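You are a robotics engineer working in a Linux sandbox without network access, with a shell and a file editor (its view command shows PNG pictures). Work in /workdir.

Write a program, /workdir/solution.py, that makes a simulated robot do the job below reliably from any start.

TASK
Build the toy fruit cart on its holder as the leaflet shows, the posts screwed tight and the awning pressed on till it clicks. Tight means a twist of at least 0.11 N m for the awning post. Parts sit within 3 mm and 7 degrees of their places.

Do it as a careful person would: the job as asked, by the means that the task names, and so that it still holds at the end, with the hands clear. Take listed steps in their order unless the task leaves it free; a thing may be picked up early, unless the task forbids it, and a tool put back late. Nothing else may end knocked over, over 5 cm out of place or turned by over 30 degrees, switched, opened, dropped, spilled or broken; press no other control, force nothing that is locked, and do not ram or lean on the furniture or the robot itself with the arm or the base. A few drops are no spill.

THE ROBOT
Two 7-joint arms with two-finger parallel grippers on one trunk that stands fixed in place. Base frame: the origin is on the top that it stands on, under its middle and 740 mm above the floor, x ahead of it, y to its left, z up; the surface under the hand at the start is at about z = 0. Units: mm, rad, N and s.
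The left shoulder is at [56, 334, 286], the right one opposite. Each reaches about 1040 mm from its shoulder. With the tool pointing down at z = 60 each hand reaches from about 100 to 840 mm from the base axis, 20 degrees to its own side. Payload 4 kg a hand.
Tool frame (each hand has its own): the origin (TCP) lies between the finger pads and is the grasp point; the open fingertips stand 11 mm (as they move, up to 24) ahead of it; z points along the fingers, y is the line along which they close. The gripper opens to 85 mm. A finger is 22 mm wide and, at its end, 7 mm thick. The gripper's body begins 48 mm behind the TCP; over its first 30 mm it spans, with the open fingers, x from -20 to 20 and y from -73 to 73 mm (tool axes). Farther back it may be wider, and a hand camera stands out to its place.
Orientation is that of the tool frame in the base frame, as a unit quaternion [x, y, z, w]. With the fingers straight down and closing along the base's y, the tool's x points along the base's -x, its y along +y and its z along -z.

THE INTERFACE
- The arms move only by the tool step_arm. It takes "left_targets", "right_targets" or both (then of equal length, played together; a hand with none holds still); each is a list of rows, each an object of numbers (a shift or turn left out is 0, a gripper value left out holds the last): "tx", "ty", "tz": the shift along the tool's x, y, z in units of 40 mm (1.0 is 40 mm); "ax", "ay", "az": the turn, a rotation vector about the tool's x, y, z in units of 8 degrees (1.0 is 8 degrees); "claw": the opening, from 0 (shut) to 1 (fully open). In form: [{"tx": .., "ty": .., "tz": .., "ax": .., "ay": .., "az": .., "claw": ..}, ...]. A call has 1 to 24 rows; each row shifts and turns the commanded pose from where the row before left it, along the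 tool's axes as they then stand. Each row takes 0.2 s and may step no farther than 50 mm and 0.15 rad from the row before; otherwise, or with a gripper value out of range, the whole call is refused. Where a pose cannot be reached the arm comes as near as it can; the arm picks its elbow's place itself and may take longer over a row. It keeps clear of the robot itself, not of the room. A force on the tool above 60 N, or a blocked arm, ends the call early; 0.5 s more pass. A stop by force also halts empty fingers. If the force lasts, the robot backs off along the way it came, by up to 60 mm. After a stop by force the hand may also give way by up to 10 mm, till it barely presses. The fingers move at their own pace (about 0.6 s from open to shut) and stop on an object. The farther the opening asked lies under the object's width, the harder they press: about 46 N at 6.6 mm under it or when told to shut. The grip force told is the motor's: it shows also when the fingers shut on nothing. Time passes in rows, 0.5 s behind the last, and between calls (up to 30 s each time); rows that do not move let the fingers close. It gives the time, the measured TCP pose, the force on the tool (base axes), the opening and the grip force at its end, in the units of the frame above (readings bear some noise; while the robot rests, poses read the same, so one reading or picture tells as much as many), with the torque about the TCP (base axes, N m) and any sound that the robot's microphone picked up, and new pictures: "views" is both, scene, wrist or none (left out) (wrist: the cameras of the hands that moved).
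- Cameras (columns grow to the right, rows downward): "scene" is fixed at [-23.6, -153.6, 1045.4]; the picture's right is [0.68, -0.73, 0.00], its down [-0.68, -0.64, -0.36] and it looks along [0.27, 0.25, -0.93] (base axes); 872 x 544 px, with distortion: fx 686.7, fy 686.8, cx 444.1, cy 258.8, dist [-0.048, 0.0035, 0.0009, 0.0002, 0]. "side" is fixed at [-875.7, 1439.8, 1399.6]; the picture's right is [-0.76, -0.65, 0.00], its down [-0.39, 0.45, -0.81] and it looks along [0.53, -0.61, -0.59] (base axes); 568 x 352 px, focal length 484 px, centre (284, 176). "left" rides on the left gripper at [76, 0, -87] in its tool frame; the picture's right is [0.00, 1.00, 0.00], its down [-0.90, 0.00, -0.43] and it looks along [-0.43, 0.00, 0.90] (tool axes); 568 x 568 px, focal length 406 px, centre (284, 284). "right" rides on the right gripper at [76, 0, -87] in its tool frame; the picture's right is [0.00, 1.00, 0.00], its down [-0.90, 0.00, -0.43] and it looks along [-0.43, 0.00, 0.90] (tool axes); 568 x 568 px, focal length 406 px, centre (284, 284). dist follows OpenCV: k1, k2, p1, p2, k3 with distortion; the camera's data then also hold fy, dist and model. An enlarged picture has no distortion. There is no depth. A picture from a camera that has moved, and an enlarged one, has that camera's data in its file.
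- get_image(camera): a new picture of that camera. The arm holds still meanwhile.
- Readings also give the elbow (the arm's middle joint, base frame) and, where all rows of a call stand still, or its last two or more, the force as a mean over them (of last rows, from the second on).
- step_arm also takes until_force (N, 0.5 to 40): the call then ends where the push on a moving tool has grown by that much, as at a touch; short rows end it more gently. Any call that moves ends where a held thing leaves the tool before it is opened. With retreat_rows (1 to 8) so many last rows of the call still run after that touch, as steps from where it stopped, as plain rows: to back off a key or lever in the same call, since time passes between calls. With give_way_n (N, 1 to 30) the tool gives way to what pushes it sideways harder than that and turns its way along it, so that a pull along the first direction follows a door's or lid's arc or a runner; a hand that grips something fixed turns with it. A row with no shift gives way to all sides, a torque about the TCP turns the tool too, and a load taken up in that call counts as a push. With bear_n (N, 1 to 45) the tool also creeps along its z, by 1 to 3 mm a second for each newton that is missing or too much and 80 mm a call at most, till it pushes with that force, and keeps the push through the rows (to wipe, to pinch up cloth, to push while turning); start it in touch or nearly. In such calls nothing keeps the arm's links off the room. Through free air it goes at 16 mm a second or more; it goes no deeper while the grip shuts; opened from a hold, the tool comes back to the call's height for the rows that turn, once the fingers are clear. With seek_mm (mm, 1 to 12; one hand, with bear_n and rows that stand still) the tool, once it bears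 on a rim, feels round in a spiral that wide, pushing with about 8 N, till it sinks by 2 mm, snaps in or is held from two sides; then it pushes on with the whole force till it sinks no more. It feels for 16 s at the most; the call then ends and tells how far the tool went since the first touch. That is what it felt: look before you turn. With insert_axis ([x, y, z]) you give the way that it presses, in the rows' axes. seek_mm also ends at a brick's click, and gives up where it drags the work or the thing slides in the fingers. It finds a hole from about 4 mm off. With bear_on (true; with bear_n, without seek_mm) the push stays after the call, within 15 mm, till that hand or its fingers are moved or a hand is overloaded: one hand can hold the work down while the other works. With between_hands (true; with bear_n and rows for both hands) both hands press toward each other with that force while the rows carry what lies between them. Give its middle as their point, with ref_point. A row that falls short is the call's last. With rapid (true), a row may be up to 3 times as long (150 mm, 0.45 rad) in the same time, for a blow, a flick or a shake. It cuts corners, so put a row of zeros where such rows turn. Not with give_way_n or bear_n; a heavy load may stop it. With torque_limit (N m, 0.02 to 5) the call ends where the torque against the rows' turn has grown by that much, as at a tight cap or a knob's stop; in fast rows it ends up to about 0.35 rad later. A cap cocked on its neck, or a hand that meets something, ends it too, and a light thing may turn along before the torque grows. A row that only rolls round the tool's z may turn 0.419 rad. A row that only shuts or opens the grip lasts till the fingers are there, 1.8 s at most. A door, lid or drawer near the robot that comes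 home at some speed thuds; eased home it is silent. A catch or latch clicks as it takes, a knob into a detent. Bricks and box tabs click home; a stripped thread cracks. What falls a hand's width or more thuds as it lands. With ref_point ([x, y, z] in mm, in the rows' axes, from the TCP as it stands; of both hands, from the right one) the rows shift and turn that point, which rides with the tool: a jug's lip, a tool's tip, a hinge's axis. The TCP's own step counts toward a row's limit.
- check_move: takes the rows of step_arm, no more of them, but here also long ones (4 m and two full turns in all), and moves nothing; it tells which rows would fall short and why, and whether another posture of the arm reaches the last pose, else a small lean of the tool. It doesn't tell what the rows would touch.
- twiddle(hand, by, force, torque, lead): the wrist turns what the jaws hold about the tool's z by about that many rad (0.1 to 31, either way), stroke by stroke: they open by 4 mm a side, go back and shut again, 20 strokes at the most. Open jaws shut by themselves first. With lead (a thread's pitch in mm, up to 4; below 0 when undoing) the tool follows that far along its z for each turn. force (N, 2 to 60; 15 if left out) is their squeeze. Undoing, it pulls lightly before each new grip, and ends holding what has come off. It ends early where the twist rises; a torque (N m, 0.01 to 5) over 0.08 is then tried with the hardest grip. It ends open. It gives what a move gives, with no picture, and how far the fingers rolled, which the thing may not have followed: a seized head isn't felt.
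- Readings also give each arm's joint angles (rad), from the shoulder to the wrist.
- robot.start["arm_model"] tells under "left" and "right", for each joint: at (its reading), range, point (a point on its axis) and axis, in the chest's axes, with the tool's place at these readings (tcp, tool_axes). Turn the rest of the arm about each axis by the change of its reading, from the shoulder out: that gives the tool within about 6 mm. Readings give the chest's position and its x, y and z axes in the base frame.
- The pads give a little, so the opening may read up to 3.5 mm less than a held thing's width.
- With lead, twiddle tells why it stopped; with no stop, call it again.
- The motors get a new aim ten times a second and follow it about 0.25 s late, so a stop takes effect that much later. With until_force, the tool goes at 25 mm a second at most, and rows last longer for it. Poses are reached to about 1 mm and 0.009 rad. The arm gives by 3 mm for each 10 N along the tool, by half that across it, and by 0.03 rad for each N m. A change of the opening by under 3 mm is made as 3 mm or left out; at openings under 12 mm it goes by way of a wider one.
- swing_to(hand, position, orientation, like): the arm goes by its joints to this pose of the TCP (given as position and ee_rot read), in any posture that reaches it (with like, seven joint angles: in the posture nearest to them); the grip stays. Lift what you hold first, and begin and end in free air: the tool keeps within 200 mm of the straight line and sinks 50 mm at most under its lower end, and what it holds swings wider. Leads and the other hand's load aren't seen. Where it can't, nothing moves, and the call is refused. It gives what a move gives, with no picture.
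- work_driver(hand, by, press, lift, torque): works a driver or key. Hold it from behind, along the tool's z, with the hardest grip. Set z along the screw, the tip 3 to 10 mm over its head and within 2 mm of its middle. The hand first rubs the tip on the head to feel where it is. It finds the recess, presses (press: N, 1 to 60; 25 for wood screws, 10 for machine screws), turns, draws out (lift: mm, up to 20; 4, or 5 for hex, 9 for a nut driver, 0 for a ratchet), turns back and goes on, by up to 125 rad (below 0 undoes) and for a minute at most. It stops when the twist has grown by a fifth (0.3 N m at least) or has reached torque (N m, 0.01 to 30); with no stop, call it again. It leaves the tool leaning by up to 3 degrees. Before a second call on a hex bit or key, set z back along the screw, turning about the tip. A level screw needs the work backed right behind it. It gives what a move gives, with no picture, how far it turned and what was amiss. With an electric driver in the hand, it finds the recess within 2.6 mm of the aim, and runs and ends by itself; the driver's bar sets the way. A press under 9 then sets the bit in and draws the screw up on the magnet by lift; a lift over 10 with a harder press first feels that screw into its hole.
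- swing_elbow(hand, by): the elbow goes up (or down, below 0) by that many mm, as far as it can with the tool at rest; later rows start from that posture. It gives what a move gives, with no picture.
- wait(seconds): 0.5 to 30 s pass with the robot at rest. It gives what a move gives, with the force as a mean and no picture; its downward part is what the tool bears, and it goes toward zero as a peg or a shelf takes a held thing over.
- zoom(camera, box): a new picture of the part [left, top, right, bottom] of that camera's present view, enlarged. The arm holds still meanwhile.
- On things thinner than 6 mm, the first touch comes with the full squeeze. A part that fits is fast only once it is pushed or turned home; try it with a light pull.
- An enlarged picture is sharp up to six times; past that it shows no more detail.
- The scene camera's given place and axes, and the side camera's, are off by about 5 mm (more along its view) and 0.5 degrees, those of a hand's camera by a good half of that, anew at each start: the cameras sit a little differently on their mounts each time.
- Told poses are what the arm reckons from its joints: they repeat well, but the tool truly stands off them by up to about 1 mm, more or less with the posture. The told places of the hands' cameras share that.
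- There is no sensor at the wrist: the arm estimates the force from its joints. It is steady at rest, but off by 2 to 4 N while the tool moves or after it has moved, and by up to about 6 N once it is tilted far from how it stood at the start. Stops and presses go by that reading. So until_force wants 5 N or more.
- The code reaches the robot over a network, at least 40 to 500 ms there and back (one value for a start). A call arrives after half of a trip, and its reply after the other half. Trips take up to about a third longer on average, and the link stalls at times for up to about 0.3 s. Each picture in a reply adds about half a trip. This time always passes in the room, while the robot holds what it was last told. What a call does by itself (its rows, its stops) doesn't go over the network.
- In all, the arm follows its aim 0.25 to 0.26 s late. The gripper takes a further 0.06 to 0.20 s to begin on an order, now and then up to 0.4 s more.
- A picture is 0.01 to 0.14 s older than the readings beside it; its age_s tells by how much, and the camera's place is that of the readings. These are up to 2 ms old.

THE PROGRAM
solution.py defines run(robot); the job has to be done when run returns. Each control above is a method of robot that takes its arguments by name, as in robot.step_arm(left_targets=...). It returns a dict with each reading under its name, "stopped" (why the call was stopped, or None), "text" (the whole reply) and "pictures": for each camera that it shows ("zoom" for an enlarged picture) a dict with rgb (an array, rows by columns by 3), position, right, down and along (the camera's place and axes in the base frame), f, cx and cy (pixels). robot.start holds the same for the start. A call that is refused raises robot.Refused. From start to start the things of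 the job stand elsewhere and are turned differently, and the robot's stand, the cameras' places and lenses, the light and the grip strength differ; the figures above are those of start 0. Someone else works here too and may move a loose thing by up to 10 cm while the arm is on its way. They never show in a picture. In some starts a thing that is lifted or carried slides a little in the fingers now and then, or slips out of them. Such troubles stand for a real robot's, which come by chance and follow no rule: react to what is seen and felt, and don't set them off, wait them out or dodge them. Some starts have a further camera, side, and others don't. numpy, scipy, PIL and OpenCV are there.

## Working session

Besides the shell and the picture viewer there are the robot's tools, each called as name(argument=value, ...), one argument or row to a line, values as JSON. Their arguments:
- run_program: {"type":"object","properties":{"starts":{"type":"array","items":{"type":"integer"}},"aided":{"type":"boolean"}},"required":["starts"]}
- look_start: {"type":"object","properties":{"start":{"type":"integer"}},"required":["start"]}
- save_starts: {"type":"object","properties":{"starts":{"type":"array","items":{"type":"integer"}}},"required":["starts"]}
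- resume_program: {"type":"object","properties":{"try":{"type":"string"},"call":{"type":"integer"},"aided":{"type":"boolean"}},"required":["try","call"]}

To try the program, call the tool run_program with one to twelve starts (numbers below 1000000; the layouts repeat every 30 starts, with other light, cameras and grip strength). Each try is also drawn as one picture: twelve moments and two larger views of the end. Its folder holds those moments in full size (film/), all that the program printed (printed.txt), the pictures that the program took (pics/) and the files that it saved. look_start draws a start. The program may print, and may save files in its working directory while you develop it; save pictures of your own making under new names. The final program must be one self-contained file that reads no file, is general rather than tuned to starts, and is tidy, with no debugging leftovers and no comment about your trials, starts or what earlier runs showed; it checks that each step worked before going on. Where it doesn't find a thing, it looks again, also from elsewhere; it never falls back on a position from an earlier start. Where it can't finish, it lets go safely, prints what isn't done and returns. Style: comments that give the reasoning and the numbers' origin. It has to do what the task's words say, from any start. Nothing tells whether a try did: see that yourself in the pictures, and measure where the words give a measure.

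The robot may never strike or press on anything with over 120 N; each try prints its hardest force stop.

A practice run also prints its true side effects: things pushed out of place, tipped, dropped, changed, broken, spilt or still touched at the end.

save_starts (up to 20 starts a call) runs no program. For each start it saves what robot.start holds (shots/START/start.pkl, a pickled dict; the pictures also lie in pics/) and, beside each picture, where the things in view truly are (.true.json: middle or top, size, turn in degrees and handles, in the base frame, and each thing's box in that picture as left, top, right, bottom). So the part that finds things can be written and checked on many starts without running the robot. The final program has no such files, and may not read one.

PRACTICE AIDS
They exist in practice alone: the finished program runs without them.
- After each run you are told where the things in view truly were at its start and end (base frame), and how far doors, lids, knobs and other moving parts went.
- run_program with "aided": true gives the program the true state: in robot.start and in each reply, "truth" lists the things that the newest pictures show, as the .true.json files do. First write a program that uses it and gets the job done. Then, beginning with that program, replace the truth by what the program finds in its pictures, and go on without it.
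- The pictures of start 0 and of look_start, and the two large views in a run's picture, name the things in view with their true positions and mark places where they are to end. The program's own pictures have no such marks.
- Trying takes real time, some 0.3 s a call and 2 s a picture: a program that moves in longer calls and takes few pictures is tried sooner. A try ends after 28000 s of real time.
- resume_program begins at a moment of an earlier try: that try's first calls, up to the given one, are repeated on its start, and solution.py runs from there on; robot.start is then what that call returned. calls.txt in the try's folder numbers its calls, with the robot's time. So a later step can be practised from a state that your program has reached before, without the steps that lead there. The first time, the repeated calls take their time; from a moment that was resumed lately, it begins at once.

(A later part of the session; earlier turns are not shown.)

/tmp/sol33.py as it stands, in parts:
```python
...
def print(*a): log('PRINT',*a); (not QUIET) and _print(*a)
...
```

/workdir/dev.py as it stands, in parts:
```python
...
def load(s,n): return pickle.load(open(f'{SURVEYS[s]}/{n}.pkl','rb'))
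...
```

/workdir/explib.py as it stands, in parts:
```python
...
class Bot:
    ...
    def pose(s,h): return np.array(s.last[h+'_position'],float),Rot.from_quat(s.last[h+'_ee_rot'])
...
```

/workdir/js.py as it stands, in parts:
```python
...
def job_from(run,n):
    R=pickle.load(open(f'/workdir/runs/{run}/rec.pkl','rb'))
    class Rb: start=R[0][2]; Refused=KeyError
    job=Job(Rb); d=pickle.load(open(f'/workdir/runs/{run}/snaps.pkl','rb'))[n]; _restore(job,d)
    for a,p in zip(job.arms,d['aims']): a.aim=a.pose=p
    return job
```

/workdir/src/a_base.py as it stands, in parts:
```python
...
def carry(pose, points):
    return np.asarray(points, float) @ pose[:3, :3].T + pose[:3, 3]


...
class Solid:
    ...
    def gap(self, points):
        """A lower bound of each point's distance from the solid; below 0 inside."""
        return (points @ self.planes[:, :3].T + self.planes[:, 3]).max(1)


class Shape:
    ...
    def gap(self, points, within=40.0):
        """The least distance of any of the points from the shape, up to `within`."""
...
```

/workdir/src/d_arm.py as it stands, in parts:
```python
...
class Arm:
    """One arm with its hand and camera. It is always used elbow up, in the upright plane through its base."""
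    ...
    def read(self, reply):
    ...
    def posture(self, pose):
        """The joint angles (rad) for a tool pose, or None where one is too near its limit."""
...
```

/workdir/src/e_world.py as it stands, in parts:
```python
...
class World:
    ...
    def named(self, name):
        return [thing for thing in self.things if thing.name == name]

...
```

```bash
cd /workdir && sed -n 1,300p src/g_job.py
```

```text
# ---------------------------------------------------------------- the job

# How far off a pose may be, as three shifts and three turns.
ON_TABLE = (10, 10, 0.7, 0.7, 0.7, 6)
JUST_SEEN = (2, 2, 1, 1.5, 1.5, 2)
AS_GRASPED = (0.35, 0.5, 0.2, 0.7, 0.4, 1)
SLID = (4, 0.5, 4, 0.7, 5, 0.7)         # the pads fix a part along their closing line, but it can slide between them
ON_HOLDER_PINS = (2.5, 2.5, 0.7, 0.4, 0.8, 2)
ON_CART = (3, 3, 2, 2, 2, 3)

# The share of a thing's outline that has to show for a fit to be believed: on the bare table, and between
# the fingers or on the cart, where shade and glare spoil many edges. A wrong pose gets about 0.15 by chance.
IN_THE_OPEN, CROWDED = 0.5, 0.27

# Where a part that met a rim is tried next, in mm from its aim, along and across the cart.
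PECKS = [(0, 0), (0, 0.6), (0, -0.6), (0.7, 0), (-0.7, 0), (0.6, 1.1), (-0.6, -1.1), (-0.6, 1.1), (0.6, -1.1)]

PATIENCE = 8    # so many troubles end the job
ROUNDS = 80     # and so do so many attempts at steps: twelve are needed, and a few to clear the way


class Job:
    def __init__(self, robot):
        self.robot = robot
        self.arms = [Arm(robot, "left"), Arm(robot, "right")]
        self.world = World(self.arms)
        self.planner = Planner(self.world, self.arms)
        self.arm = None         # the arm at work; the other one is parked
        self.cart = None        # the cart's frame, as the hand at work last saw it
        self.unsure = False     # something went wrong since the cart was last inspected
        self.inspected = None   # the steps that were still to do then

    # -- getting about

    def park(self):
        """Folds the arm up over its own base, out of the other's way."""
        self.travel(over(320, self.arm.side * 190, 380, self.arm.side * 135))
        self.arm.swing(self.arm.from_polar((-self.arm.side * 12, 170, 660, 0, -60, 180)))
        self.arm = None

    def use(self, arm):
        if arm is not self.arm:
            if self.arm:
                self.park()
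            arm.swing(arm.ready)
            self.arm = arm

    def checked(self, reply):
        """Raises Trouble if the load is gone or the move was cut short."""
        self.check_load(reply)
        if reply["stopped"]:
            raise Trouble(f"a move was stopped: {reply['stopped']}")
        return reply

    def check_load(self, reply):
        arm, thing = self.arm, self.arm.held
        if thing and (arm.opening < 3 or "left the tool" in (reply["stopped"] or "")):
            arm.held, thing.lost = None, True
            raise Trouble(f"the {thing.name} slipped out of the fingers")
        if thing and arm.opening < arm.held_width - 3.5:
            arm.held_width = arm.opening
            raise Trouble(f"the fingers slid to a narrower part of the {thing.name}")

    def travel(self, goal, opening=None, look=False):
        arm = self.arm
        arm.lift_elbow()
        widest = arm.opening if opening is None else max(opening, arm.opening)
        way = self.planner.route(arm, goal, widest)
        if not way:
            raise Trouble("there is no clear way for the hand")
        reply = self.checked(arm.play(way, opening, look))
        if distance(arm.pose, goal)[0] > 8:
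            raise Trouble("the arm fell short of its goal")
        return arm.view(reply) if look else None

    def can_look_from(self, pose):
        arm = self.arm
        return self.planner.room(arm, pose, 85, self.world.obstacles(arm), (0,)) > 11 and self.planner.route(arm, pose, 85)

    def viewpoint(self, spot, z, roll):
        """A pose in reach and clear of things from which the camera looks at about this spot, or None."""
        arm = self.arm
        for inward, lean in product((0, 0.15, 0.3, 0.45), (0, 15)):
            x, y = spot[:2] + inward * (arm.ready[:2, 3] - spot[:2])
            polar = arm.polar(over(x, y, z, 0))
            polar[5] = roll
            # The camera stands 76 mm out and looks 25 degrees inward.
            polar = arm.polar(arm.from_polar(polar) @ shift(0.4 * (z - spot[2]) - 40))
            polar[1], polar[4], polar[5] = np.clip(polar[1], 250, 620), lean * np.sign(400 - polar[1]), roll
            pose = arm.from_polar(polar)
            if self.can_look_from(pose):
                return pose
        return None

    def look_round(self, spot, z, rolls=(60, 180, 300)):
        """Pictures of a spot from several sides."""
        poses = (self.viewpoint(spot, z, roll) for roll in rolls)
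        return [self.travel(pose, 85, look=True) for pose in poses if pose is not None]

    def look_everywhere(self):
        """Yields one spot on the table after another, with pictures of it."""
        for arm in sorted(self.arms, key=lambda arm: arm is not self.arm):
            self.use(arm)
            for x, y in ((300, 60), (450, 150), (450, 400), (200, 450), (120, 150)):
                spot = np.array([x, arm.side * y, 0.0])
                views = self.look_round(spot, 330, (100, 260))
                if views:
                    yield spot, views

    # -- finding things

    def survey(self):
        """Each hand looks ahead, outward, back and inward from above; the scene camera looks once both are parked."""
        views = []
        for arm in sorted(self.arms, key=lambda arm: abs(arm.pose[1, 3])):
            arm.rise(390 - arm.pose[2, 3], 35, opening=85)
            self.use(arm)
            for x, y, yaw in ((290, 200, 0), (330, 200, 90), (330, 170, 180), (380, 270, 270)):
                views.append(self.travel(over(x, arm.side * y, 380, arm.side * yaw), look=True))
            self.park()
        picture = self.robot.get_image(camera="scene")["pictures"]["scene"]
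        views.append(View(picture, camera_of(picture)))
        self.world.find_table(views)
        missing, more = self.world.take_stock(views), self.look_everywhere()
        while missing:
            _, views = next(more, (None, None))
            if views is None:
                raise Trouble("not found: " + ", ".join(missing))
            missing = self.world.take_stock(views)

    def calibrate(self):
        """Looks at the holder from three sides, for the camera's true seat and the holder's handle end."""
        arm, holder = self.arm, self.world.named("holder")[0]
        views = []
        for yaw, z in ((90, 250), (90, 140), (180, 170), (270, 140), (270, 250)):
            pose = over(*holder.pose[:2, 3], z, arm.side * yaw) @ shift(0.3 * (z - 100) - 10)
            views.append(self.travel(pose, 85, look=True))
        arm.correction, pose = calibrate(holder.shape, holder.pose, views, self.world.seen(holder))
        holder.pose = max(pose, pose @ turn(z=180), key=lambda pose: sum(lettering(view, pose) for view in views))
        self.cart = holder.pose @ ON_HOLDER

    def sight(self, thing, view):
        """Measures a loose thing where it was last known. Tells whether it is there."""
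        others, z = self.world.seen(thing), thing.pose[2, 3]
        level = min(standing(thing.name)[2, 3], resting(thing.shape)[2, 3], key=lambda level: abs(level - z))
        if tilt(thing.pose) < 5 and abs(z - level) < 3:
            pose = shift(*thing.pose[:2, 3], level) @ turn(z=heading(thing.pose))
            fit = measure(thing.shape, pose, [view], others, ON_TABLE, (18, 3, 1.5, 1))
        else:
            fit = measure(thing.shape, thing.pose, [view], others, JUST_SEEN, (3, 2, 1))
        if thing.name in NEAR_TWINS:
            twin = measure(thing.shape, fit.pose @ turn(z=NEAR_TWINS[thing.name]), [view], others, JUST_SEEN, (2, 1, 1))
            fit = max(fit, twin, key=lambda fit: fit.score)
        if fit.share > IN_THE_OPEN:
            thing.put(fit.pose)
        return fit.share > IN_THE_OPEN

    def find_near(self, thing, spot):
        """Looks for a thing all round a spot, whichever way up it lies. Tells whether it was found."""
        views = self.look_round(spot * (1, 1, 0), 230)
        others = self.world.seen(thing)
        fits = self.world.tumbled(thing, views).fits(spot, LYING.get(thing.name, [])) if len(views) > 1 else []
        for pose in self.world.look_for(thing.name, views, without=[thing], near=spot) if views else ():
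            fits += [measure(thing.shape, pose @ turn(z=yaw), views, others, (3, 3, 2, 3, 3, 5), (4, 2, 1))
                     for yaw in {0, NEAR_TWINS.get(thing.name, 0)}]
        # A flat part's outline also fits upside down, sunk in the table; and a pose that is all but hidden proves nothing.
        fits = [fit for fit in fits if bottom(thing.shape, fit.pose) > -2.5
                and fit.count > 0.035 * len(views) * len(thing.shape.edges)]
        fit = max(fits, key=lambda fit: fit.score, default=None)
        if fit and fit.share > IN_THE_OPEN:
            thing.put(fit.pose)
            thing.failures = []
        return not thing.lost

    def find_again(self, thing):
        """Looks for a thing that was dropped or moved: first near its last place, then all over the table."""
        if self.find_near(thing, thing.middle):
            return
        for spot, views in self.look_everywhere():
            spot = self.world.tumbled(thing, views).lump(spot)
            if spot is not None and self.world.on_table(spot) and self.find_near(thing, spot):
                return
        raise Trouble(f"the {thing.name} cannot be found")

    def see_load(self, view):
        """Measures how the part sits in the fingers. Tells whether that worked.

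        One picture tells a small thing's distance poorly. So the part is taken to sit about as it was
        grasped, unless its edges fit clearly better where it has slid or swung to between the pads."""
        arm, thing = self.arm, self.arm.held
        others, pads = self.world.seen(thing), arm.pose @ shift(z=tip_reach(arm.held_width) - 6)

        def swung(angle):
            pose = pads @ turn(y=angle) @ inv(pads) @ thing.pose
            return measure(thing.shape, pose, [view], others, SLID, (10, 2, 1, 1), arm.pose)

        firm = measure(thing.shape, thing.pose, [view], others, AS_GRASPED, (3, 2, 1, 1), pads)
        fits = [swung(0)]
        if max(firm.share, fits[0].share) < 0.5:
            fits += [fit for s in BOTH for angle in (12, 25, 40, 55, 70) if (fit := swung(s * angle)).share > 0.6]
        fit = max(fits, key=lambda fit: fit.score)
        # The sign's printed border mimics its edges; only its true outline counts as proof.
        if fit.score < 1.25 * firm.score or thing.name == "sign" and fit.count < 1.2 * firm.count:
            fit = firm
        if fit.share > CROWDED:
            arm.grip, thing.pose = inv(arm.pose) @ fit.pose, fit.pose
        return fit.share > CROWDED

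    def see_cart(self, views, guides):
        """Measures the cart by these of its parts; all that is on it moves along. Tells whether that worked.

        Each fit starts afresh from the holder, which is fixed, so that a poor one does not mislead the next."""
        holder = self.world.named("holder")[0]
        members = [thing for thing in self.world.things if thing.name in guides and (thing.on_cart or thing is holder)]
        level = shift(*holder.pose[:2, 3]) @ turn(z=heading(holder.pose)) @ ON_HOLDER
        fit = measure(guide_shape(guides), level, views, self.world.seen(*members), ON_HOLDER_PINS, (8, 2, 1, 1))
        if fit.share > CROWDED:
            for thing in self.world.things:
                if thing.on_cart:
                    thing.pose = fit.pose @ inv(self.cart) @ thing.pose
            self.cart = fit.pose
        return fit.share > CROWDED

    def place_of(self, thing, step):
        """The step's place, turned as nearly as may be like the thing."""
        return min((self.cart @ step.place @ turn(z=yaw) for yaw in SYMMETRY.get(thing.name, (0, 180))),
                   key=lambda place: distance(place, thing.pose)[1])

    def in_place(self, thing, step, above=0.0):
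        """Is the thing in the step's place, or up to so much above it? The task allows 3 mm and 7 degrees."""
        off = untwist(inv(self.place_of(thing, step)) @ thing.pose)
        off[2] = max(off[2] - above, 0)     # it cannot be lower than its seat, though it may seem so
        off[5] *= thing.name != "post"
        return norm(off[:3]) < 2.7 and norm(off[3:]) < 6.5

    def sits_right(self, thing, step, views):
        """Measures a part that should be in the step's place. Tells whether it is."""
        fit = measure(thing.shape, self.place_of(thing, step), views, self.world.seen(thing), ON_CART, (4, 2, 1))
        thing.put(fit.pose)
        return fit.share > CROWDED and self.in_place(thing, step)

    # -- taking and putting down

    def take(self, thing, hold):
        """Looks and grasps. Returns False if the look calls for a new plan."""
        self.use(hold.arm)
        arm, planned = hold.arm, thing.pose
        thing.failures.append(hold)
        pose = lifted(hold.tool(planned), hold.look_height(thing, planned))
        if not self.sight(thing, self.travel(pose, hold.opening, look=True)):
            thing.lost = True
            self.find_again(thing)
            return False
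        if thing.name == "post":
            thing.pose = thing.pose @ turn(z=heading(inv(thing.pose) @ planned))
        mm, degrees = distance(planned, thing.pose)
        if mm > 15 or degrees > 12 or self.planner.room_to_take(thing, thing.pose, hold) < 1:
            thing.failures.pop()
            return False
        tool, top = hold.tool(thing.pose), hold.look_height(thing, thing.pose)
        self.checked(arm.line(lifted(tool, top - 13)))
        arm.line(tool, 4, until_force=10)
        if arm.pose[2, 3] > tool[2, 3] + 2:
            arm.rise(top)
            raise Trouble(f"the fingers met something on their way to the {thing.name}")
        arm.open_to(0)
        if not -3 < arm.opening - hold.grip.width < 1.5:
            width = arm.opening
            arm.open_to(max(hold.opening, width + 6))
            arm.rise(top)
            raise Trouble(f"the fingers closed to {width:.1f} mm on the {thing.name}")
        # The pads have centred it between them and squared it up.
        arm.held, arm.held_width, arm.grip = thing, arm.opening, inv(arm.pose) @ thing.pose
        arm.grip[1, 3] = (inv(tool) @ thing.pose)[1, 3]
        return True

    def lift(self):
        """Slowly and straight up, out of whatever the thing stands in."""
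        self.checked(self.arm.rise(18, 4))

    def let_go(self, spare):
        """Opens the fingers, draws them up and returns a picture of what they left."""
        arm, thing = self.arm, self.arm.held
        arm.held, thing.failures = None, []
        arm.open_to(max(arm.held_width + spare, 13))
        arm.rise(8, 4)
        return arm.view(arm.rise(max(10, thing.top - arm.pose[2, 3] + 50), 15, look=True))

    def free_spots(self, thing, attitude):
        """Poses of a thing on free table, near both to it and to the cart."""
        obstacles = self.world.seen(thing) + self.world.walls + [(CART_ZONE, self.cart)]
        spots = np.array(list(product(np.arange(120, 520, 30), np.arange(-420, 421, 30), [0])))
        spots = [spot for spot in spots
                 if self.world.on_table(spot, 100) and all(norm(spot - old) > 50 for old in thing.laid_at)]
        spots.sort(key=lambda spot: norm(spot - thing.middle) + 0.5 * norm(spot - self.cart[:3, 3]))
        places = (shift(*spot) @ turn(z=heading(self.cart) + yaw) @ resting(thing.shape, attitude)
                  for spot in spots for yaw in range(0, 360, 45))
        return (place for place in places if clearance([(thing.shape, place)], obstacles) > 25)

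    def spot_for(self, thing, arm, grip, opening, attitudes, step=None):
```

```bash
cd /workdir && sed -n 300,600p src/g_job.py
```

```text
    def spot_for(self, thing, arm, grip, opening, attitudes, step=None):
        """A free spot on which the thing can be set down as it sits in the tool, and then be got on with."""
        def allows(attitude, grip, opening, slant):
            tool = resting(thing.shape, attitude) @ inv(grip)
            return tilt(tool @ DOWN) < slant and off_the_table(tool, opening)

        def promising(place):
            if tilt(place) < 1:
                return step is None or self.direct_hold(thing, place, step, arm, 30)[1]
            return self.planner.best_hold(thing, place, arm,
                                          lambda hold, grip: allows(turn(), grip, hold.opening, SLANT - 4), 100)[1]

        obstacles = self.world.obstacles(arm, thing)
        for attitude in attitudes:
            if allows(attitude, grip, opening, SLANT):
                roomy = (place for place in islice(self.free_spots(thing, attitude), 300)
                         if self.planner.room(arm, place @ inv(grip), opening, obstacles, (0, 30, 70)) > 8)
                for place in filter(promising, islice(roomy, 40)):
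                    return place
        return None

    def direct_hold(self, thing, pose, step, busy, limit=np.inf):
        """The best hold that serves both to take the thing and to fit it, with its cost."""
        def suits(hold, grip):
            return (hold.grip.steady and not hold.pitch
                    and self.planner.goal_for(thing, hold, grip, step, self.cart) is not None)

        return self.planner.best_hold(thing, pose, busy, suits, limit)

    def lower(self, goal, force=6):
        """Lowers the load till it bears on something. Returns how far it then is above its goal."""
        arm = self.arm
        self.check_load(arm.line(lifted(goal, -2.5) @ inv(arm.grip), 2, until_force=force))
        return arm.held.pose[2, 3] - goal[2, 3]

    def set_down(self, place):
        arm, thing = self.arm, self.arm.held
        self.see_load(self.travel(lifted(place, 20) @ inv(arm.grip), look=True))
        if self.lower(place) > 2:
            self.lower(place, 9)
        thing.laid_at.append(thing.middle * (1, 1, 0))
        thing.lost = not self.sight(thing, self.let_go(10))

    def move_aside(self, thing, step=None):
        """Moves a thing to a free spot: out of the cart's way, or to where it can be held for its step.

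        What has fallen over is set upright. Where the hand has no room for that, it is first laid elsewhere."""
        places = {}

        def suits(hold, grip):
            places[hold] = self.spot_for(thing, hold.arm, grip, hold.opening, *wish)
            return places[hold] is not None

        for wish in (([turn()], step), ([turn()], None), (LYING.get(thing.name, []), None)):
            _, hold = self.planner.best_hold(thing, thing.pose, self.arm, suits)
            if hold:
                if self.take(thing, hold):
                    self.lift()
                    self.set_down(places[hold])
                return
        thing.lost = True       # a second look may show it otherwise
        thing.laid_at.append(thing.middle * (1, 1, 0))
        raise Trouble(f"there is no way to take the {thing.name}")

    # -- fitting

    def aim(self, step, hold):
        """Brings the part to just over its place, by a picture of both it and the cart. Returns its goal."""
        arm, thing = self.arm, self.arm.held
        spin = self.planner.goal_for(thing, hold, arm.grip, step, self.cart)
        if spin is None:
            raise Trouble(f"the {thing.name} cannot be fitted as it is held")
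        above = lifted(self.cart @ step.place @ spin, step.entry + 20)
        obstacles = self.world.obstacles(arm)
        sides = [shift(*self.cart[:3, 1] * s * step.aside) @ lifted(above, rise) @ inv(arm.grip)
                 for rise in (0, 25, 50) for s in BOTH]
        sides.sort(key=lambda pose: (-arm.reaches(pose) * clearance(arm.parts(pose), obstacles, 10), distance(pose, arm.pose)[0]))
        for beside in islice((pose for pose in sides if self.planner.route(arm, pose, arm.opening)), 2):
            view = self.travel(beside, look=True)
            if self.see_load(view) and self.see_cart([view], step.guides):
                break
        else:
            raise Trouble(f"the {thing.name} or its place does not show as it should")
        goal = self.cart @ step.place @ spin
        self.checked(arm.line(lifted(goal, step.entry + 20) @ inv(arm.grip), 12))
        self.see_load(arm.view(self.checked(arm.line(lifted(goal, step.entry + 7) @ inv(arm.grip), 6, look=True))))
        self.checked(arm.line(lifted(goal, step.entry + 3) @ inv(arm.grip), 3))
        return goal

    def wriggle(self, goal, height):
        """Circles while the load sinks onto a rim at this height above its goal, so that it slips over."""
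        arm = self.arm
        self.checked(arm.line(lifted(goal, height + 1) @ inv(arm.grip), 3))
        spiral = [shift(*carry(turn(z=40 * k), (min(0.4 + k / 18, 1.6), 0, height - 1 - k / 14))) for k in range(36)]
        self.checked(arm.play([step @ goal @ inv(arm.grip) for step in spiral + [shift(z=height - 4)]]))

    def went_along(self, goal, slack):
        """Has the load come down to this pose? One that catches at an end swings in the fingers before it is felt."""
        self.see_load(self.arm.view())
        off = untwist(inv(goal) @ self.arm.held.pose)
        return off[2] < slack + 1.5 and norm(off[3:5]) < 4

    def insert(self, step, goal, pecks):
        """Lowers the part into its place. Where it meets the rim, it is raised and tried a little to one side."""
        arm, slack = self.arm, step.entry - 3 if step.name in FASTENED else 2.5
        short = step.entry - 9 if step.name == "handle" else 0      # the handle goes over the stud first
        for count, peck in enumerate(islice(pecks, 5)):
            aim = shift(*self.cart[:3, :2] @ peck) @ goal
            if count:
                self.checked(arm.rise(max(aim[2, 3] + step.entry + 3 - arm.held.pose[2, 3], 1), 2))
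            if any(peck):
                self.checked(arm.line(lifted(aim, step.entry + 3) @ inv(arm.grip), 2))
            # The force reading is noisy, so that one stop alone proves nothing.
            if any(self.lower(lifted(aim, short)) < slack for _ in range(2)):
                break
        else:
            return False
        if short and self.went_along(lifted(aim, short - 2.5), slack):
            # Its eye has 0.5 mm of play on the square boss, and a miss would tip the cart before it is felt.
            self.wriggle(aim, 16.5)
            if not any(self.lower(aim, force) < slack for force in (6, 9)):
                return False
        return self.went_along(goal, slack)

    def screw(self, goal):
        """Turns the post down its stud until the twist has twice risen well past the task's 0.11 N m."""
        arm, thing = self.arm, self.arm.held
        (x, y), yaw, last_joint = thing.pose[:2, 3], heading(arm.pose @ DOWN), arm.last_joint
        arm.held, stops = None, 0
        arm.open_to(arm.held_width + 8)
        for _ in range(9):
            arm.unwind(over(x, y, arm.pose[2, 3], yaw), last_joint)     # the strokes drift off the axis
            if stops == 2:
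                break
            reply = arm.order(self.robot.twiddle, by=9, force=15, lead=1.25, torque=0.2)
            tight = "torque asked for" in (reply["stopped"] or "")
            stops = 0 if not tight else stops + 1 if reply["fingers rolled"] < 1 else 1
        arm.held, arm.grip = thing, inv(arm.pose) @ goal
        return stops == 2

    def press(self):
        """Bears down on the awning, harder and harder, until its catch is heard. Tells whether it was."""
        arm = self.arm

        def bear(force):
            reply = arm.play([arm.aim] * 6, bear_n=force)
            arm.aim = arm.pose
            return any(sound in (reply.get("heard") or "") for sound in ("snap", "click"))

        clicked = any(bear(force) for force in (15, 22, 30, 38, 45, 45))
        bear(7)     # eases off, to just above the force reading's error
        return clicked

    def bring(self, step, hold):
        """Carries the part from where it was grasped into its place. Returns that place."""
        arm, pecks = self.arm, cycle(PECKS)
        self.lift()
        for _ in range(4):
            goal = self.aim(step, hold)
            if self.insert(step, goal, pecks):
                return goal
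            short = bottom(arm.held.shape, lifted(goal, step.entry + 8)) - bottom(arm.held.shape, arm.held.pose)
            self.checked(arm.rise(max(short, 5), 3))
        raise Trouble(f"the {step.name} does not go in")

    def fit(self, number):
        """Does one of the leaflet's steps, or something towards it."""
        step = STEPS[number]
        loose = [thing for thing in self.world.named(step.name) if not thing.on_cart]
        started = [thing for thing in loose if step.name in FASTENED and self.in_place(thing, step, step.entry - 5)]
        (_, hold), thing = min([(self.direct_hold(thing, thing.pose, step, self.arm), thing)
                                for thing in started or [thing for thing in loose if self.in_the_way(thing)] or loose],
                               key=lambda option: option[0][0])
        # With the hand leaning far, the camera sees the cart too flatly: a part is rather taken anew elsewhere.
        if hold is None or abs(hold.lean) > 32 and not thing.laid_at:
            return self.move_aside(thing, step)
        if not self.take(thing, hold):
            return
        goal = self.place_of(thing, step) if started else self.bring(step, hold)
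        fast = self.screw(goal) if step.name == "post" else self.press() if step.name == "awning" else True
        seated = self.sits_right(thing, step, [self.let_go(RELEASE)])
        # A second look decides about a part that does not show well from here.
        if not (fast and (seated or self.sits_right(thing, step, self.look_at_cart()))):
            thing.lost = True
            raise Trouble(f"the {thing.name} is not home")
        thing.step = number

    # -- the whole

    def in_the_way(self, thing):
        """Is it a loose part that lies where the cart is to stand?"""
        return (thing.name in GRIPS and not thing.on_cart
                and clearance([(thing.shape, thing.pose)], [(CART_ZONE, self.cart)]) < 4)

    def steps_to_do(self):
        return sorted(set(range(len(STEPS))) - {thing.step for thing in self.world.things})

    def look_at_cart(self):
        """Measures the cart in pictures from both its sides, and returns them."""
        fitted = [thing for thing in self.world.things if thing.on_cart]
        top = max([thing.top for thing in fitted] + [60])
        poses = (self.cart @ turn(z=90 * s) @ shift(-0.45 * top - 35, 0, top + 60) @ DOWN for s in BOTH)
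        views = [self.travel(pose, 85, look=True) for pose in poses if self.can_look_from(pose)]
        self.see_cart(views, tuple(sorted({thing.name for thing in fitted} & {"chassis", "deck"})) or ("holder",))
        return views

    def inspect(self):
        """Checks the parts that only lie on the cart and are not yet shut in. What has shifted counts as loose again."""
        fitted = [thing for thing in self.world.things if thing.on_cart]
        shut = max([thing.step + (thing.name in FASTENED) for thing in fitted if thing.name in LIDS + FASTENED] + [0])
        free = [thing for thing in fitted if thing.step >= shut]
        views = self.look_at_cart() if free else []
        for thing in free:
            if views and not self.sits_right(thing, STEPS[thing.step], views):
                thing.step, thing.lost = None, True
        self.find_lost()

    def find_lost(self):
        for thing in self.world.things:
            if thing.lost:
                self.find_again(thing)
                for number in self.steps_to_do():
                    if STEPS[number].name == thing.name not in FASTENED and self.in_place(thing, STEPS[number]):
                        thing.step = number

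    def put_down(self):
        """Frees the hand."""
        arm, thing = self.arm, self.arm.held
        if thing:
            place = self.spot_for(thing, arm, arm.grip, arm.opening + 10, [turn()] + LYING.get(thing.name, []))
            if place is None:
                raise Trouble(f"there is no room to put the {thing.name} down")
            self.set_down(place)

    def advance(self):
        """Does the next thing that needs doing. Tells whether the cart is complete."""
        self.put_down()
        self.find_lost()
        to_do = self.steps_to_do()
        if self.unsure or not to_do or STEPS[to_do[0]].name in LIDS and to_do != self.inspected:
            self.inspect()
            self.unsure, self.inspected, to_do = False, to_do, self.steps_to_do()
        if to_do:
            thing = next(filter(self.in_the_way, self.world.things), None)
            if thing and (thing.name != STEPS[to_do[0]].name or to_do[0] == 0):
                self.move_aside(thing)
            else:
                self.fit(to_do[0])
        return not to_do

    def work(self):
        troubles = 0
        for _ in range(ROUNDS):
            try:
                if self.advance():
                    return
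            except (Trouble, self.robot.Refused) as trouble:
                print("Trouble:", trouble)
                troubles, self.unsure = troubles + 1, True
                if troubles == PATIENCE:
                    break
        raise Trouble("too much went wrong")

    def build(self):
        self.survey()
        for arm in reversed(self.arms):
            self.use(arm)
            self.calibrate()
        self.work()

    def stand_back(self):
        """Puts down what the hand holds, if need be right where it is, and takes the hand away."""
        arm = self.arm

        def give_up_load():
            if arm.held:
                arm.line(lifted(arm.pose, 25 - arm.pose[2, 3]), 5, until_force=6)
                self.let_go(10)

        for action in (self.put_down, give_up_load, self.park) if arm else ():
            try:
                action()
            except (Trouble, self.robot.Refused) as trouble:
                print("Trouble:", trouble)


def run(robot):
    job = Job(robot)
    try:
        job.build()
        print("The cart is built.")
    except (Trouble, robot.Refused) as trouble:
        print(f"Stopped, as {trouble}. Not fitted:", ", ".join(STEPS[number].name for number in job.steps_to_do()))
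    job.stand_back()
```

```bash
cd /workdir && cat zdev.py; cat js.py; ls runs/041_start250 | head; sed -n 225,236p runs/041_start250/calls.txt | cut -c1-250
```

```text
# ======== development harness
import pickle as _pk, time as _time, traceback as _tb, os as _os
np.set_printoptions(precision=2, suppress=True, linewidth=200)
_LOG=[]; _REC=[]; _TR=[]
def log(*a):
    _LOG.append(' '.join(str(x) for x in a))
    if SAVE:
        with open('log.txt','a') as f: f.write(_LOG[-1]+'\n')
def _fmt(T): return f"[{T[0,3]:.1f} {T[1,3]:.1f} {T[2,3]:.1f} y{heading(T):.1f} t{angle_between(T[:3,2],(0,0,np.sign(T[2,2]) or 1)):.1f}]"
class _Robot:
    def __init__(s,robot,replay=None):
        s.r=robot; s.replay=list(replay[1:]) if replay else []; s.start=replay[0][2] if replay else robot.start; s.Refused=robot.Refused
        _REC.append(('start',{},{**s.start,'pictures':{}})); s.t=_time.process_time()
    def __getattr__(s,name):
        def call(**k):
            cpu=_time.process_time()-s.t
            if s.replay:
                n,_,r=s.replay.pop(0)
                if n!=name: raise RuntimeError(f'replay mismatch at {len(_REC)}: {n} vs {name}')
            elif _ARMED and name=='step_arm' and len(rows:=k.get('left_targets') or k.get('right_targets'))>=6:
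                _ARMED.clear(); j=int(_RNG.integers(1,len(rows)-2)); rows=[dict(x) for x in rows[:j+2]]; w=_JOB[0].arm.held_width
                rows[j]['claw']=min(1.0,(w+14)/85); rows+=[{'claw':0.0}]
                r=dict(s.r.step_arm(**{_JOB[0].arm.name+'_targets':rows},views='none')); r['stopped']='INJECTED: the held thing left the tool'
            else: r=getattr(s.r,name)(**k)
            _REC.append((name,k,{**r,'pictures':{c:{a:b for a,b in p.items() if a!='rgb'} for c,p in (r.get('pictures') or {}).items()}}))
            h='left' if 'left_targets' in k else 'right' if 'right_targets' in k else k.get('hand') or k.get('camera')
            o={a:b for a,b in k.items() if not a.endswith('targets') and a not in('hand','position','orientation','like') and b!='none'}
            txt=f"#{len(_REC)-1} {name} {h} n{len(k.get(str(h)+'_targets',[]))} {o or ''}"
            if f'{h}_position' in r:
                T=shift(*r[h+'_position']); T[:3,:3]=Rotation.from_quat(r[h+'_ee_rot']).as_matrix()
                extra=[l for l in r['text'].split('\n') if l.strip() and not l.startswith(('left_','right_','chest','clock','truth','head pan','left joints','right joints'))]
                txt+=f" t={r['clock']:.0f} {_fmt(T@inv(DOWN))} w{r[h+'_gripper_width']} F{np.array(r[h+'_contact_force'])} M{np.array(r[h+'_ft_torque'])} {(r['stopped'] or '').split(';')[0].replace('the force on the tool changed by as much as was asked','TOUCH')} {' | '.join(e for e in extra if not r['stopped'] or r['stopped'][:40] not in e)[:400]}"
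            log(txt+(f' cpu{cpu:.0f}' if cpu>1.5 else ''))
            s.t=_time.process_time()
            return r
        return call
_measure=measure; _FITS=[]
def measure(shape,pose,views,others,sigma,reaches,axes=None):
    f=_measure(shape,pose,views,others,sigma,reaches,axes)
    import sys
    who=sys._getframe(1).f_code.co_name
    if who not in('look_for','calibrate') and not(who=='<listcomp>' and sys._getframe(2).f_code.co_name=='calibrate'):
        n=[k for k,v in SHAPES.items() if v is shape]; A=shift(*carry(pose,shape.middle)) if axes is None else axes
        log(f"   {who} {n[0] if n else 'guide'} {_fmt(f.pose)} d{untwist(inv(A)@f.pose@inv(pose)@A)} share {f.share:.2f} score {f.score:.2f} fit{len(_FITS)}")
        _FITS.append(None if SAVE else (shape,f.pose,views,others) if KEEP is None or len(_FITS) in KEEP else None)
    return f
def _wrap(cls,name):
    f=getattr(cls,name)
    def g(self,*a,**k):
        d=[x.name+(_fmt(x.pose) if isinstance(x,Thing) else '') if hasattr(x,'name') else f'{x.arm.name} lean{x.lean} pitch{x.pitch:.0f} flip{x.flip} {x.grip[:4]} o{x.opening}' if isinstance(x,Hold) else x if isinstance(x,int) else '' for x in a]
        log(f"== {name}",*d)
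        try: return f(self,*a,**k)
        except Trouble as e:
            if not getattr(e,'told',0): log('!! TROUBLE',e); e.told=1
            if 'cannot be found' in str(e): raise RuntimeError('dev stop')
            if e.told==1:
                e.told=2; _TR.append(str(e))
                if _TR[-3:]==[str(e)]*3 and 'slipped' not in str(e): raise RuntimeError('dev stop, thrice the same')
            raise
    setattr(cls,name,g)
_stock=World.take_stock
def _take_stock(self,views):
    m=_stock(self,views); log('stock',self.low,self.high,' '.join(t.name+_fmt(t.pose) for t in self.things),'missing',m); return m
World.take_stock=_take_stock
_run=run; _print=print
def print(*a): log('PRINT',*a); (not QUIET) and _print(*a)
QUIET=True; KEEP=None; REPLAY=None; SAVE=True; SNAP=None; _SNAPS={}
def _snap(job):
    w=job.world
    return dict(clock=max(r[2].get('clock',0) for r in _REC[-3:]),things=[(t.name,t.pose.copy(),{k:v for k,v in t.__dict__.items() if k not in('name','pose','shape','failures')}) for t in w.things],low=w.low,high=w.high,cart=job.cart.copy(),arm=job.arm and job.arm.name,corr=[a.correction for a in job.arms],aims=[a.aim for a in job.arms])
def _restore(job,d):
    w=job.world
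    for n,p,e in d['things']: t=Thing(n,p); t.__dict__.update(e); w.things.append(t)
    w.fence(d['low'],d['high']); job.cart=d['cart']
    for a,c in zip(job.arms,d['corr']):
        a.correction=c
        if a.name==d['arm']: job.arm=a
_fit=Job.fit
def _fit2(self,step,*a):
    _SNAPS[len(_REC)-1+(SNAP[1] if SNAP else 0)]=dict(_snap(self),step=step); return _fit(self,step,*a)
Job.fit=_fit2
DROP=(); SEED=0; _ARMED=[]; _DONE=set(); _JOB=[]; _RNG=None
_aim=Job.aim
def _aim2(self,step,hold):
    global _RNG
    n=[i for i,x in enumerate(STEPS) if x is step][0]
    if _RNG is None: _RNG=np.random.default_rng(SEED+int(abs(self.cart[0,3])*1000)%1000)
    if n in DROP and n not in _DONE: _DONE.add(n); _ARMED.append(1); _JOB[:]=[self]
    return _aim(self,step,hold)
Job.aim=_aim2
#EXPERIMENT
for _n in ('take','move_aside','set_down','aim','insert','screw','press','fit','find_again','find_near','wriggle','calibrate','put_down_x','inspect','stand_back'):
    if hasattr(Job,_n): _wrap(Job,_n)
def run(robot):
    replay=None
    if REPLAY:
        import sys; sys.path.insert(0,'/workdir'); import recs; replay=recs.rec(*REPLAY)
    global SNAP
    st=replay[0][2] if replay else robot.start
    if st['clock']>0 and not SNAP:
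        import glob
        best=(1e9,None)
        for p in sorted(glob.glob('/workdir/runs/*/snaps.pkl'))[::-1]:
            if p<'/workdir/runs/026': break
            for n,d in _pk.load(open(p,'rb')).items():
                e=sum(norm(a[:3,3]-st[h+'_position']) for a,h in zip(d['aims'],('left','right')))+(abs(d['clock']-st['clock'])/30 if 'clock' in d else 0.3)
                if e<best[0]: best=(e,(p.split('/')[-2],n))
        SNAP=best[1]; log('SNAP',best)
    try:
        if SNAP:
            d=_pk.load(open(f'/workdir/runs/{SNAP[0]}/snaps.pkl','rb'))[SNAP[1]]
            pass
            job=Job(_Robot(robot,replay)); _restore(job,d)
            job.work(); job.stand_back()
        else: _run(_Robot(robot,replay))
    except Exception as e:
        log(repr(e) if isinstance(e,Trouble) else _tb.format_exc()); _print('EXC',repr(e))
    finally:
        if SAVE:
            open('log.txt','w').write('\n'.join(_LOG)+'\n'); _pk.dump(_REC,open('rec.pkl','wb')); _pk.dump(_SNAPS,open('snaps.pkl','wb'))
# a job restored from a snapshot, with the current code, no robot
import os; os.environ['OMP_NUM_THREADS']='1'; os.environ['OPENBLAS_NUM_THREADS']='1'
import pickle,numpy as np,time
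exec(compile(open('/workdir/solution.py').read(),'/workdir/solution.py','exec'))
SAVE=False; print=_print
def job_from(run,n):
    R=pickle.load(open(f'/workdir/runs/{run}/rec.pkl','rb'))
    class Rb: start=R[0][2]; Refused=KeyError
    job=Job(Rb); d=pickle.load(open(f'/workdir/runs/{run}/snaps.pkl','rb'))[n]; _restore(job,d)
    for a,p in zip(job.arms,d['aims']): a.aim=a.pose=p
    return job
calls.txt
film
film.png
log.txt
pics
printed.txt
rec.pkl
snaps.pkl
solution.py
225 767.2 s step_arm
226 768.1 s step_arm
227 770.1 s step_arm
228 771.3 s step_arm
229 772.9 s step_arm
230 778.4 s step_arm
231 780.5 s step_arm
232 783.1 s step_arm
233 784.1 s step_arm
234 785.1 s step_arm
235 786.9 s step_arm
236 792.5 s step_arm
```

```bash
cd /workdir && cat > q17.py <<'E'
from js import *
R=pickle.load(open('/workdir/runs/041_start250/rec.pkl','rb'))
class Rb: start=R[0][2]; Refused=KeyError
a=Arm(Rb,'left')
print(a.hand,a.upper,a.fore,a.shoulder)
for i in range(224,236):
    r=R[i][2]; a.read(r)
    print(i,a.pose[:3,3],'z',a.pose[:3,2],'wrist',a.pose[:3,3]-a.hand*a.pose[:3,2],'elbow',a.elbow,np.array(r['left_joint angles']),a.posture(a.pose))
E
timeout 100 python3 q17.py; grep "^stock" runs/041_start250/log.txt | cut -c1-900; grep -n "^== \|TROUBLE" runs/041_start250/log.txt | sed -n 38,70p | cut -c1-200
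```

```text
309.50016155084637 420.83642903151815 314.4173182253166 [ 60.2 330.  285.7]
224 [ 398.3 -218.5  238. ] z [ 0.65  0.28 -0.7 ] wrist [ 196.35 -305.9   455.64] elbow [110.1 -12.1 526. ] [ 1.44  0.96  0.23  0.85  0.6   1.49 -1.8 ] [ 1.36  0.96  0.    0.84  0.77  1.55 -1.87]
225 [ 399.3 -224.1   63.2] z [ 0.65  0.28 -0.71] wrist [ 198.3  -311.29  281.8 ] elbow [111.9 -56.  444. ] [ 1.45  1.18  0.24  0.95  0.58  1.24 -2.  ] [ 1.36  1.18  0.    0.95  0.8   1.31 -2.1 ]
226 [ 400.6 -226.    52.5] z [ 0.65  0.29 -0.71] wrist [ 200.24 -314.84  271.02] elbow [114.1 -60.1 434.1] [ 1.45  1.21  0.24  0.93  0.58  1.24 -2.01] [ 1.36  1.2   0.    0.92  0.8   1.32 -2.1 ]
227 [ 400.4 -225.6   24.2] z [ 0.65  0.29 -0.7 ] wrist [ 199.65 -314.84  242.21] elbow [114.  -67.  416.1] [ 1.45  1.25  0.25  0.92  0.58  1.22 -2.03] [ 1.36  1.25  0.    0.92  0.81  1.29 -2.13]
228 [ 400.4 -225.6   24.8] z [ 0.65  0.28 -0.71] wrist [ 200.54 -312.59  244.53] elbow [113.9 -66.2 418.9] [ 1.45  1.25  0.25  0.94  0.58  1.2  -2.04] [ 1.36  1.24  0.    0.93  0.81  1.28 -2.14]
229 [ 400.5 -225.5   41.9] z [ 0.65  0.28 -0.71] wrist [ 200.64 -312.49  261.63] elbow [113.  -61.8 429.8] [ 1.45  1.22  0.25  0.94  0.57  1.22 -2.02] [ 1.36  1.21  0.    0.94  0.8   1.29 -2.12]
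230 [ 430.8 -199.1  112.1] z [-0.52 -0.52 -0.68] wrist [590.48 -38.91 323.36] elbow [413.9 182.9 459.1] [ 0.41  1.15 -0.5   0.99 -0.38  1.2  -1.28] [ 0.61  1.09  0.    1.   -0.83  1.34 -1.07]
231 [ 433.3 -210.1  132.2] z [-0.56 -0.59 -0.58] wrist [607.55 -27.   310.81] elbow [428. 195. 440.] [ 0.37  1.2  -0.57  0.94 -0.44  1.24 -1.19] [ 0.58  1.13  0.    0.96 -0.95  1.41 -0.98]
232 [ 436.5 -218.3  149.6] z [-0.58 -0.63 -0.52] wrist [614.62 -24.06 311.88] elbow [431.9 200.1 435.1] [ 0.35  1.22 -0.61  0.92 -0.47  1.26 -1.15] [ 0.57  1.14  0.    0.93 -1.01  1.45 -0.94]
233 [ 436.5 -218.6  149.7] z [-0.58 -0.63 -0.52] wrist [614.6  -24.09 311.68] elbow [432.1 201.1 433.9] [ 0.35  1.22 -0.61  0.92 -0.47  1.25 -1.15] [ 0.57  1.14  0.    0.93 -1.01  1.45 -0.94]
234 [ 435.7 -218.   157.3] z [-0.58 -0.62 -0.52] wrist [615.06 -24.57 319.18] elbow [430.  199.9 438. ] [ 0.35  1.21 -0.61  0.91 -0.47  1.27 -1.17] [ 0.57  1.13  0.    0.93 -1.    1.46 -0.96]
235 [ 436.6 -217.7  220.2] z [-0.58 -0.63 -0.52] wrist [615.69 -23.85 381.87] elbow [417.  204.  470.1] [ 0.36  1.13 -0.61  0.87 -0.49  1.34 -1.25] [ 0.57  1.05  0.    0.89 -1.    1.52 -1.05]
stock [-110. -510.] [690. 710.] leaflet[565.9 206.6 0.0 y-90.9 t0.0] awning[524.4 -354.8 0.0 y58.1 t0.0] chassis[239.0 457.8 0.0 y137.5 t0.0] wheels[265.1 239.9 24.9 y134.3 t0.0] wheels[399.0 563.2 24.9 y51.0 t0.0] post[466.9 -217.2 0.0 y-16.8 t0.0] post[280.5 -192.8 0.0 y-1.7 t0.0] handle[216.9 -0.3 0.0 y77.0 t0.0] purple[177.5 105.3 -0.0 y157.7 t0.0] orange[202.0 -248.9 0.0 y98.8 t0.0] green[493.7 -84.0 0.0 y17.3 t0.0] deck[399.7 40.9 -0.0 y101.4 t0.0] holder[297.9 78.3 0.0 y90.1 t0.0] sign[402.7 248.2 4.0 y123.2 t0.0] carton[600.4 573.7 0.0 y91.9 t0.0] wheel rest[378.2 378.0 -0.0 y89.9 t0.0] sign rest[402.5 248.4 -0.0 y123.3 t0.0] missing []
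271:== fit 5
272:== take post[280.5 -192.8 0.0 y-1.7 t0.0] left lean0 pitch0 flip0 ((0, 0, 84), 12, 0, 16) o30
279:== aim post left lean0 pitch0 flip0 ((0, 0, 84), 12, 0, 16) o30
281:!! TROUBLE the post slipped out of the fingers
283:== find_again post[306.9 -9.5 85.0 y130.4 t0.3]
284:== find_near post[306.9 -9.5 85.0 y130.4 t0.3] 
312:== find_near post[306.9 -9.5 85.0 y130.4 t0.3] 
327:== inspect
334:== fit 5
335:== take post[466.9 -217.2 0.0 y-16.8 t0.0] right lean0 pitch0 flip0 ((0, 0, 84), 12, 0, 16) o30
343:== aim post right lean0 pitch0 flip0 ((0, 0, 84), 12, 0, 16) o30
353:== insert post  
358:== screw 
373:== fit 6
374:== move_aside post[486.1 -188.2 11.7 y-156.5 t87.8] post
375:== take post[486.1 -188.2 11.7 y-156.5 t87.8] left lean45 pitch92 flip180 ((0, 0, 84), 12, 0, 16) o30
386:== set_down 
396:== find_again post[440.3 -226.8 63.3 y45.1 t13.0]
397:== find_near post[440.3 -226.8 63.3 y45.1 t13.0] 
412:== fit 6
413:== move_aside post[458.1 -227.2 11.7 y7.0 t87.9] post
414:== take post[458.1 -227.2 11.7 y7.0 t87.9] right lean0 pitch92 flip0 ((0, 0, 84), 12, 0, 16) o24
424:== set_down 
434:== fit 6
435:== move_aside post[563.2 -209.5 12.2 y-179.8 t88.7] post
436:== take post[563.2 -209.5 12.2 y-179.8 t88.7] left lean45 pitch91 flip180 ((0, 0, 84), 12, 0, 16) o30
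448:== set_down 
458:== fit 6
459:== take post[481.4 -150.2 0.6 y179.3 t0.2] left lean0 pitch0 flip180 ((0, 0, 84), 12, 0, 16) o30
466:== aim post left lean0 pitch0 flip180 ((0, 0, 84), 12, 0, 16) o30
486:== insert post  
501:== screw 
516:== fit 7
```

View /workdir/runs/041_start250/film.png

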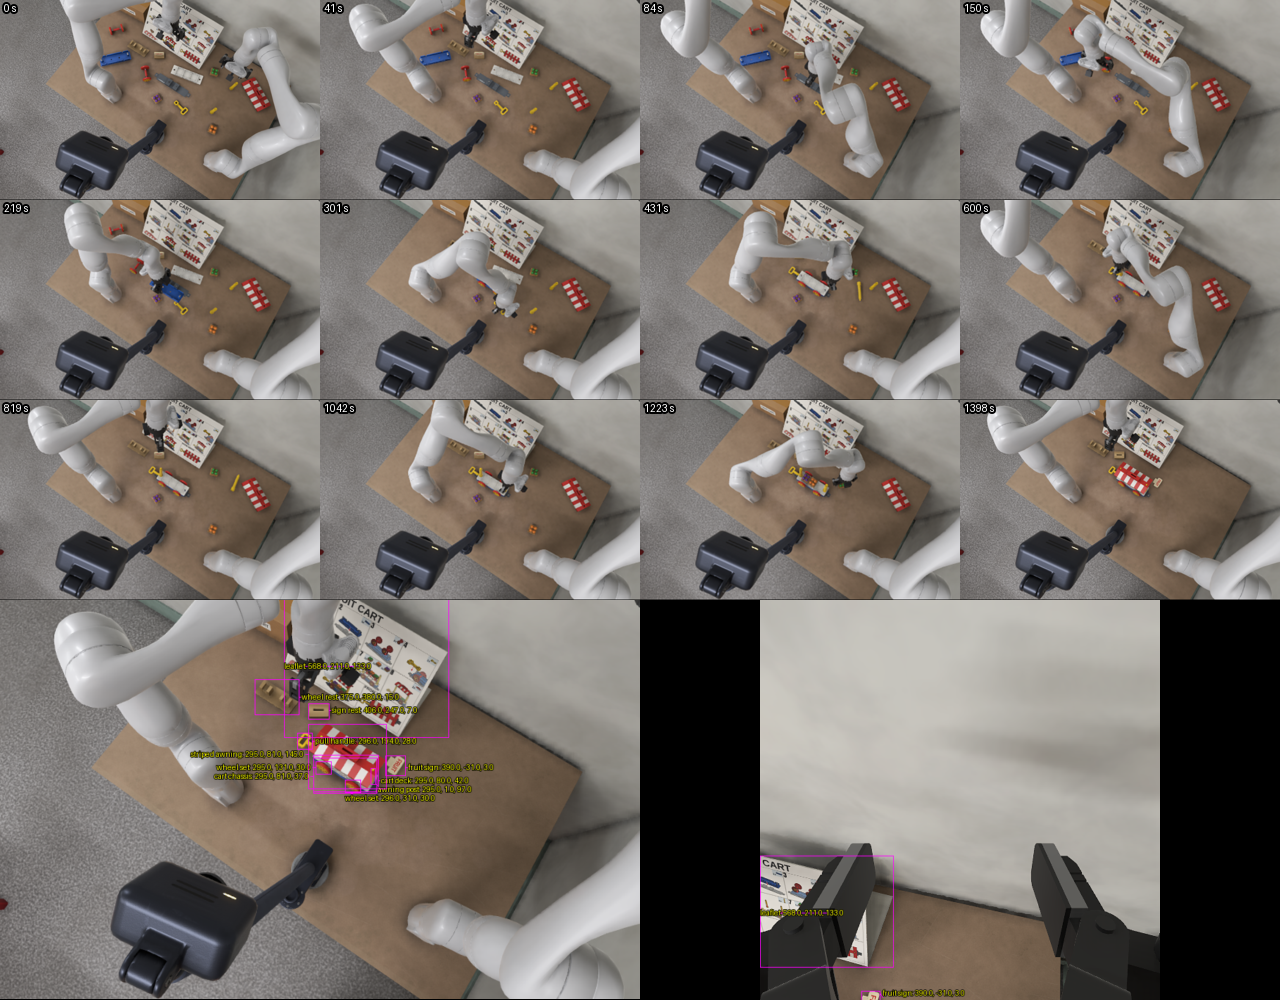

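```bash
cd /workdir && cat > q18.py <<'E'
from js import *
import glob,sys
for d in sorted(glob.glob('/workdir/runs/03[5-9]_*')+glob.glob('/workdir/runs/04[01]_*')):
    try:
        R=pickle.load(open(d+'/rec.pkl','rb')); S=pickle.load(open(d+'/snaps.pkl','rb'))
    except Exception: continue
    if not S or R[0][2]['clock']>0: continue
    job=job_from(d.split('/')[-1],min(S)); w=job.world; L=w.named('leaflet')[0]
    best=[(999,0),(999,0)]
    for i,(n,k,r) in enumerate(R):
        if 'left_position' not in r: continue
        for a in job.arms:
            a.read(r); wr=a.pose[:3,3]-a.hand*a.pose[:3,2]; pts=wr+np.linspace(0,1,8)[:,None]*(a.elbow-wr)
            g=L.shape.gap(carry(inv(L.pose),pts),200); best[0]=min(best[0],(round(g),i))
            g=min(s.gap(pts,200) for s,_ in w.walls); best[1]=min(best[1],(round(g),i))
    print(d[-12:],best,end=' | ')
E
timeout 300 python3 q18.py
```

```text
038_start211 [(200, 0), (90, 0)] | 038_start213 [(190, 58), (129, 249)] | 038_start220 [(123, 250), (46, 155)] | 038_start223 [(200, 0), (102, 0)] | 038_start228 [(192, 123), (131, 46)] | 038_start230 [(107, 196), (27, 133)] | 038_start237 [(95, 242), (33, 0)] | /038_start45 [(200, 0), (122, 177)] | /038_start53 [(170, 238), (172, 151)] | /038_start54 [(164, 255), (71, 0)] | 040_start210 [(162, 232), (96, 151)] | 040_start212 [(128, 294), (-91, 198)] | 040_start214 [(180, 265), (120, 141)] | 040_start215 [(136, 262), (99, 262)] | 040_start216 [(158, 239), (137, 268)] | 040_start218 [(169, 243), (107, 81)] | 040_start219 [(175, 256), (128, 253)] | 040_start221 [(116, 177), (161, 177)] | 040_start223 [(119, 779), (93, 54)] | 040_start237 [(183, 58), (33, 0)] | 041_start240 [(167, 307), (150, 3)] | 041_start241 [(200, 0), (52, 0)] | 041_start243 [(103, 174), (70, 357)] | 041_start247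 [(186, 220), (152, 335)] | 041_start250 [(24, 231), (74, 235)] | 041_start253 [(88, 455), (3, 0)] | 
```

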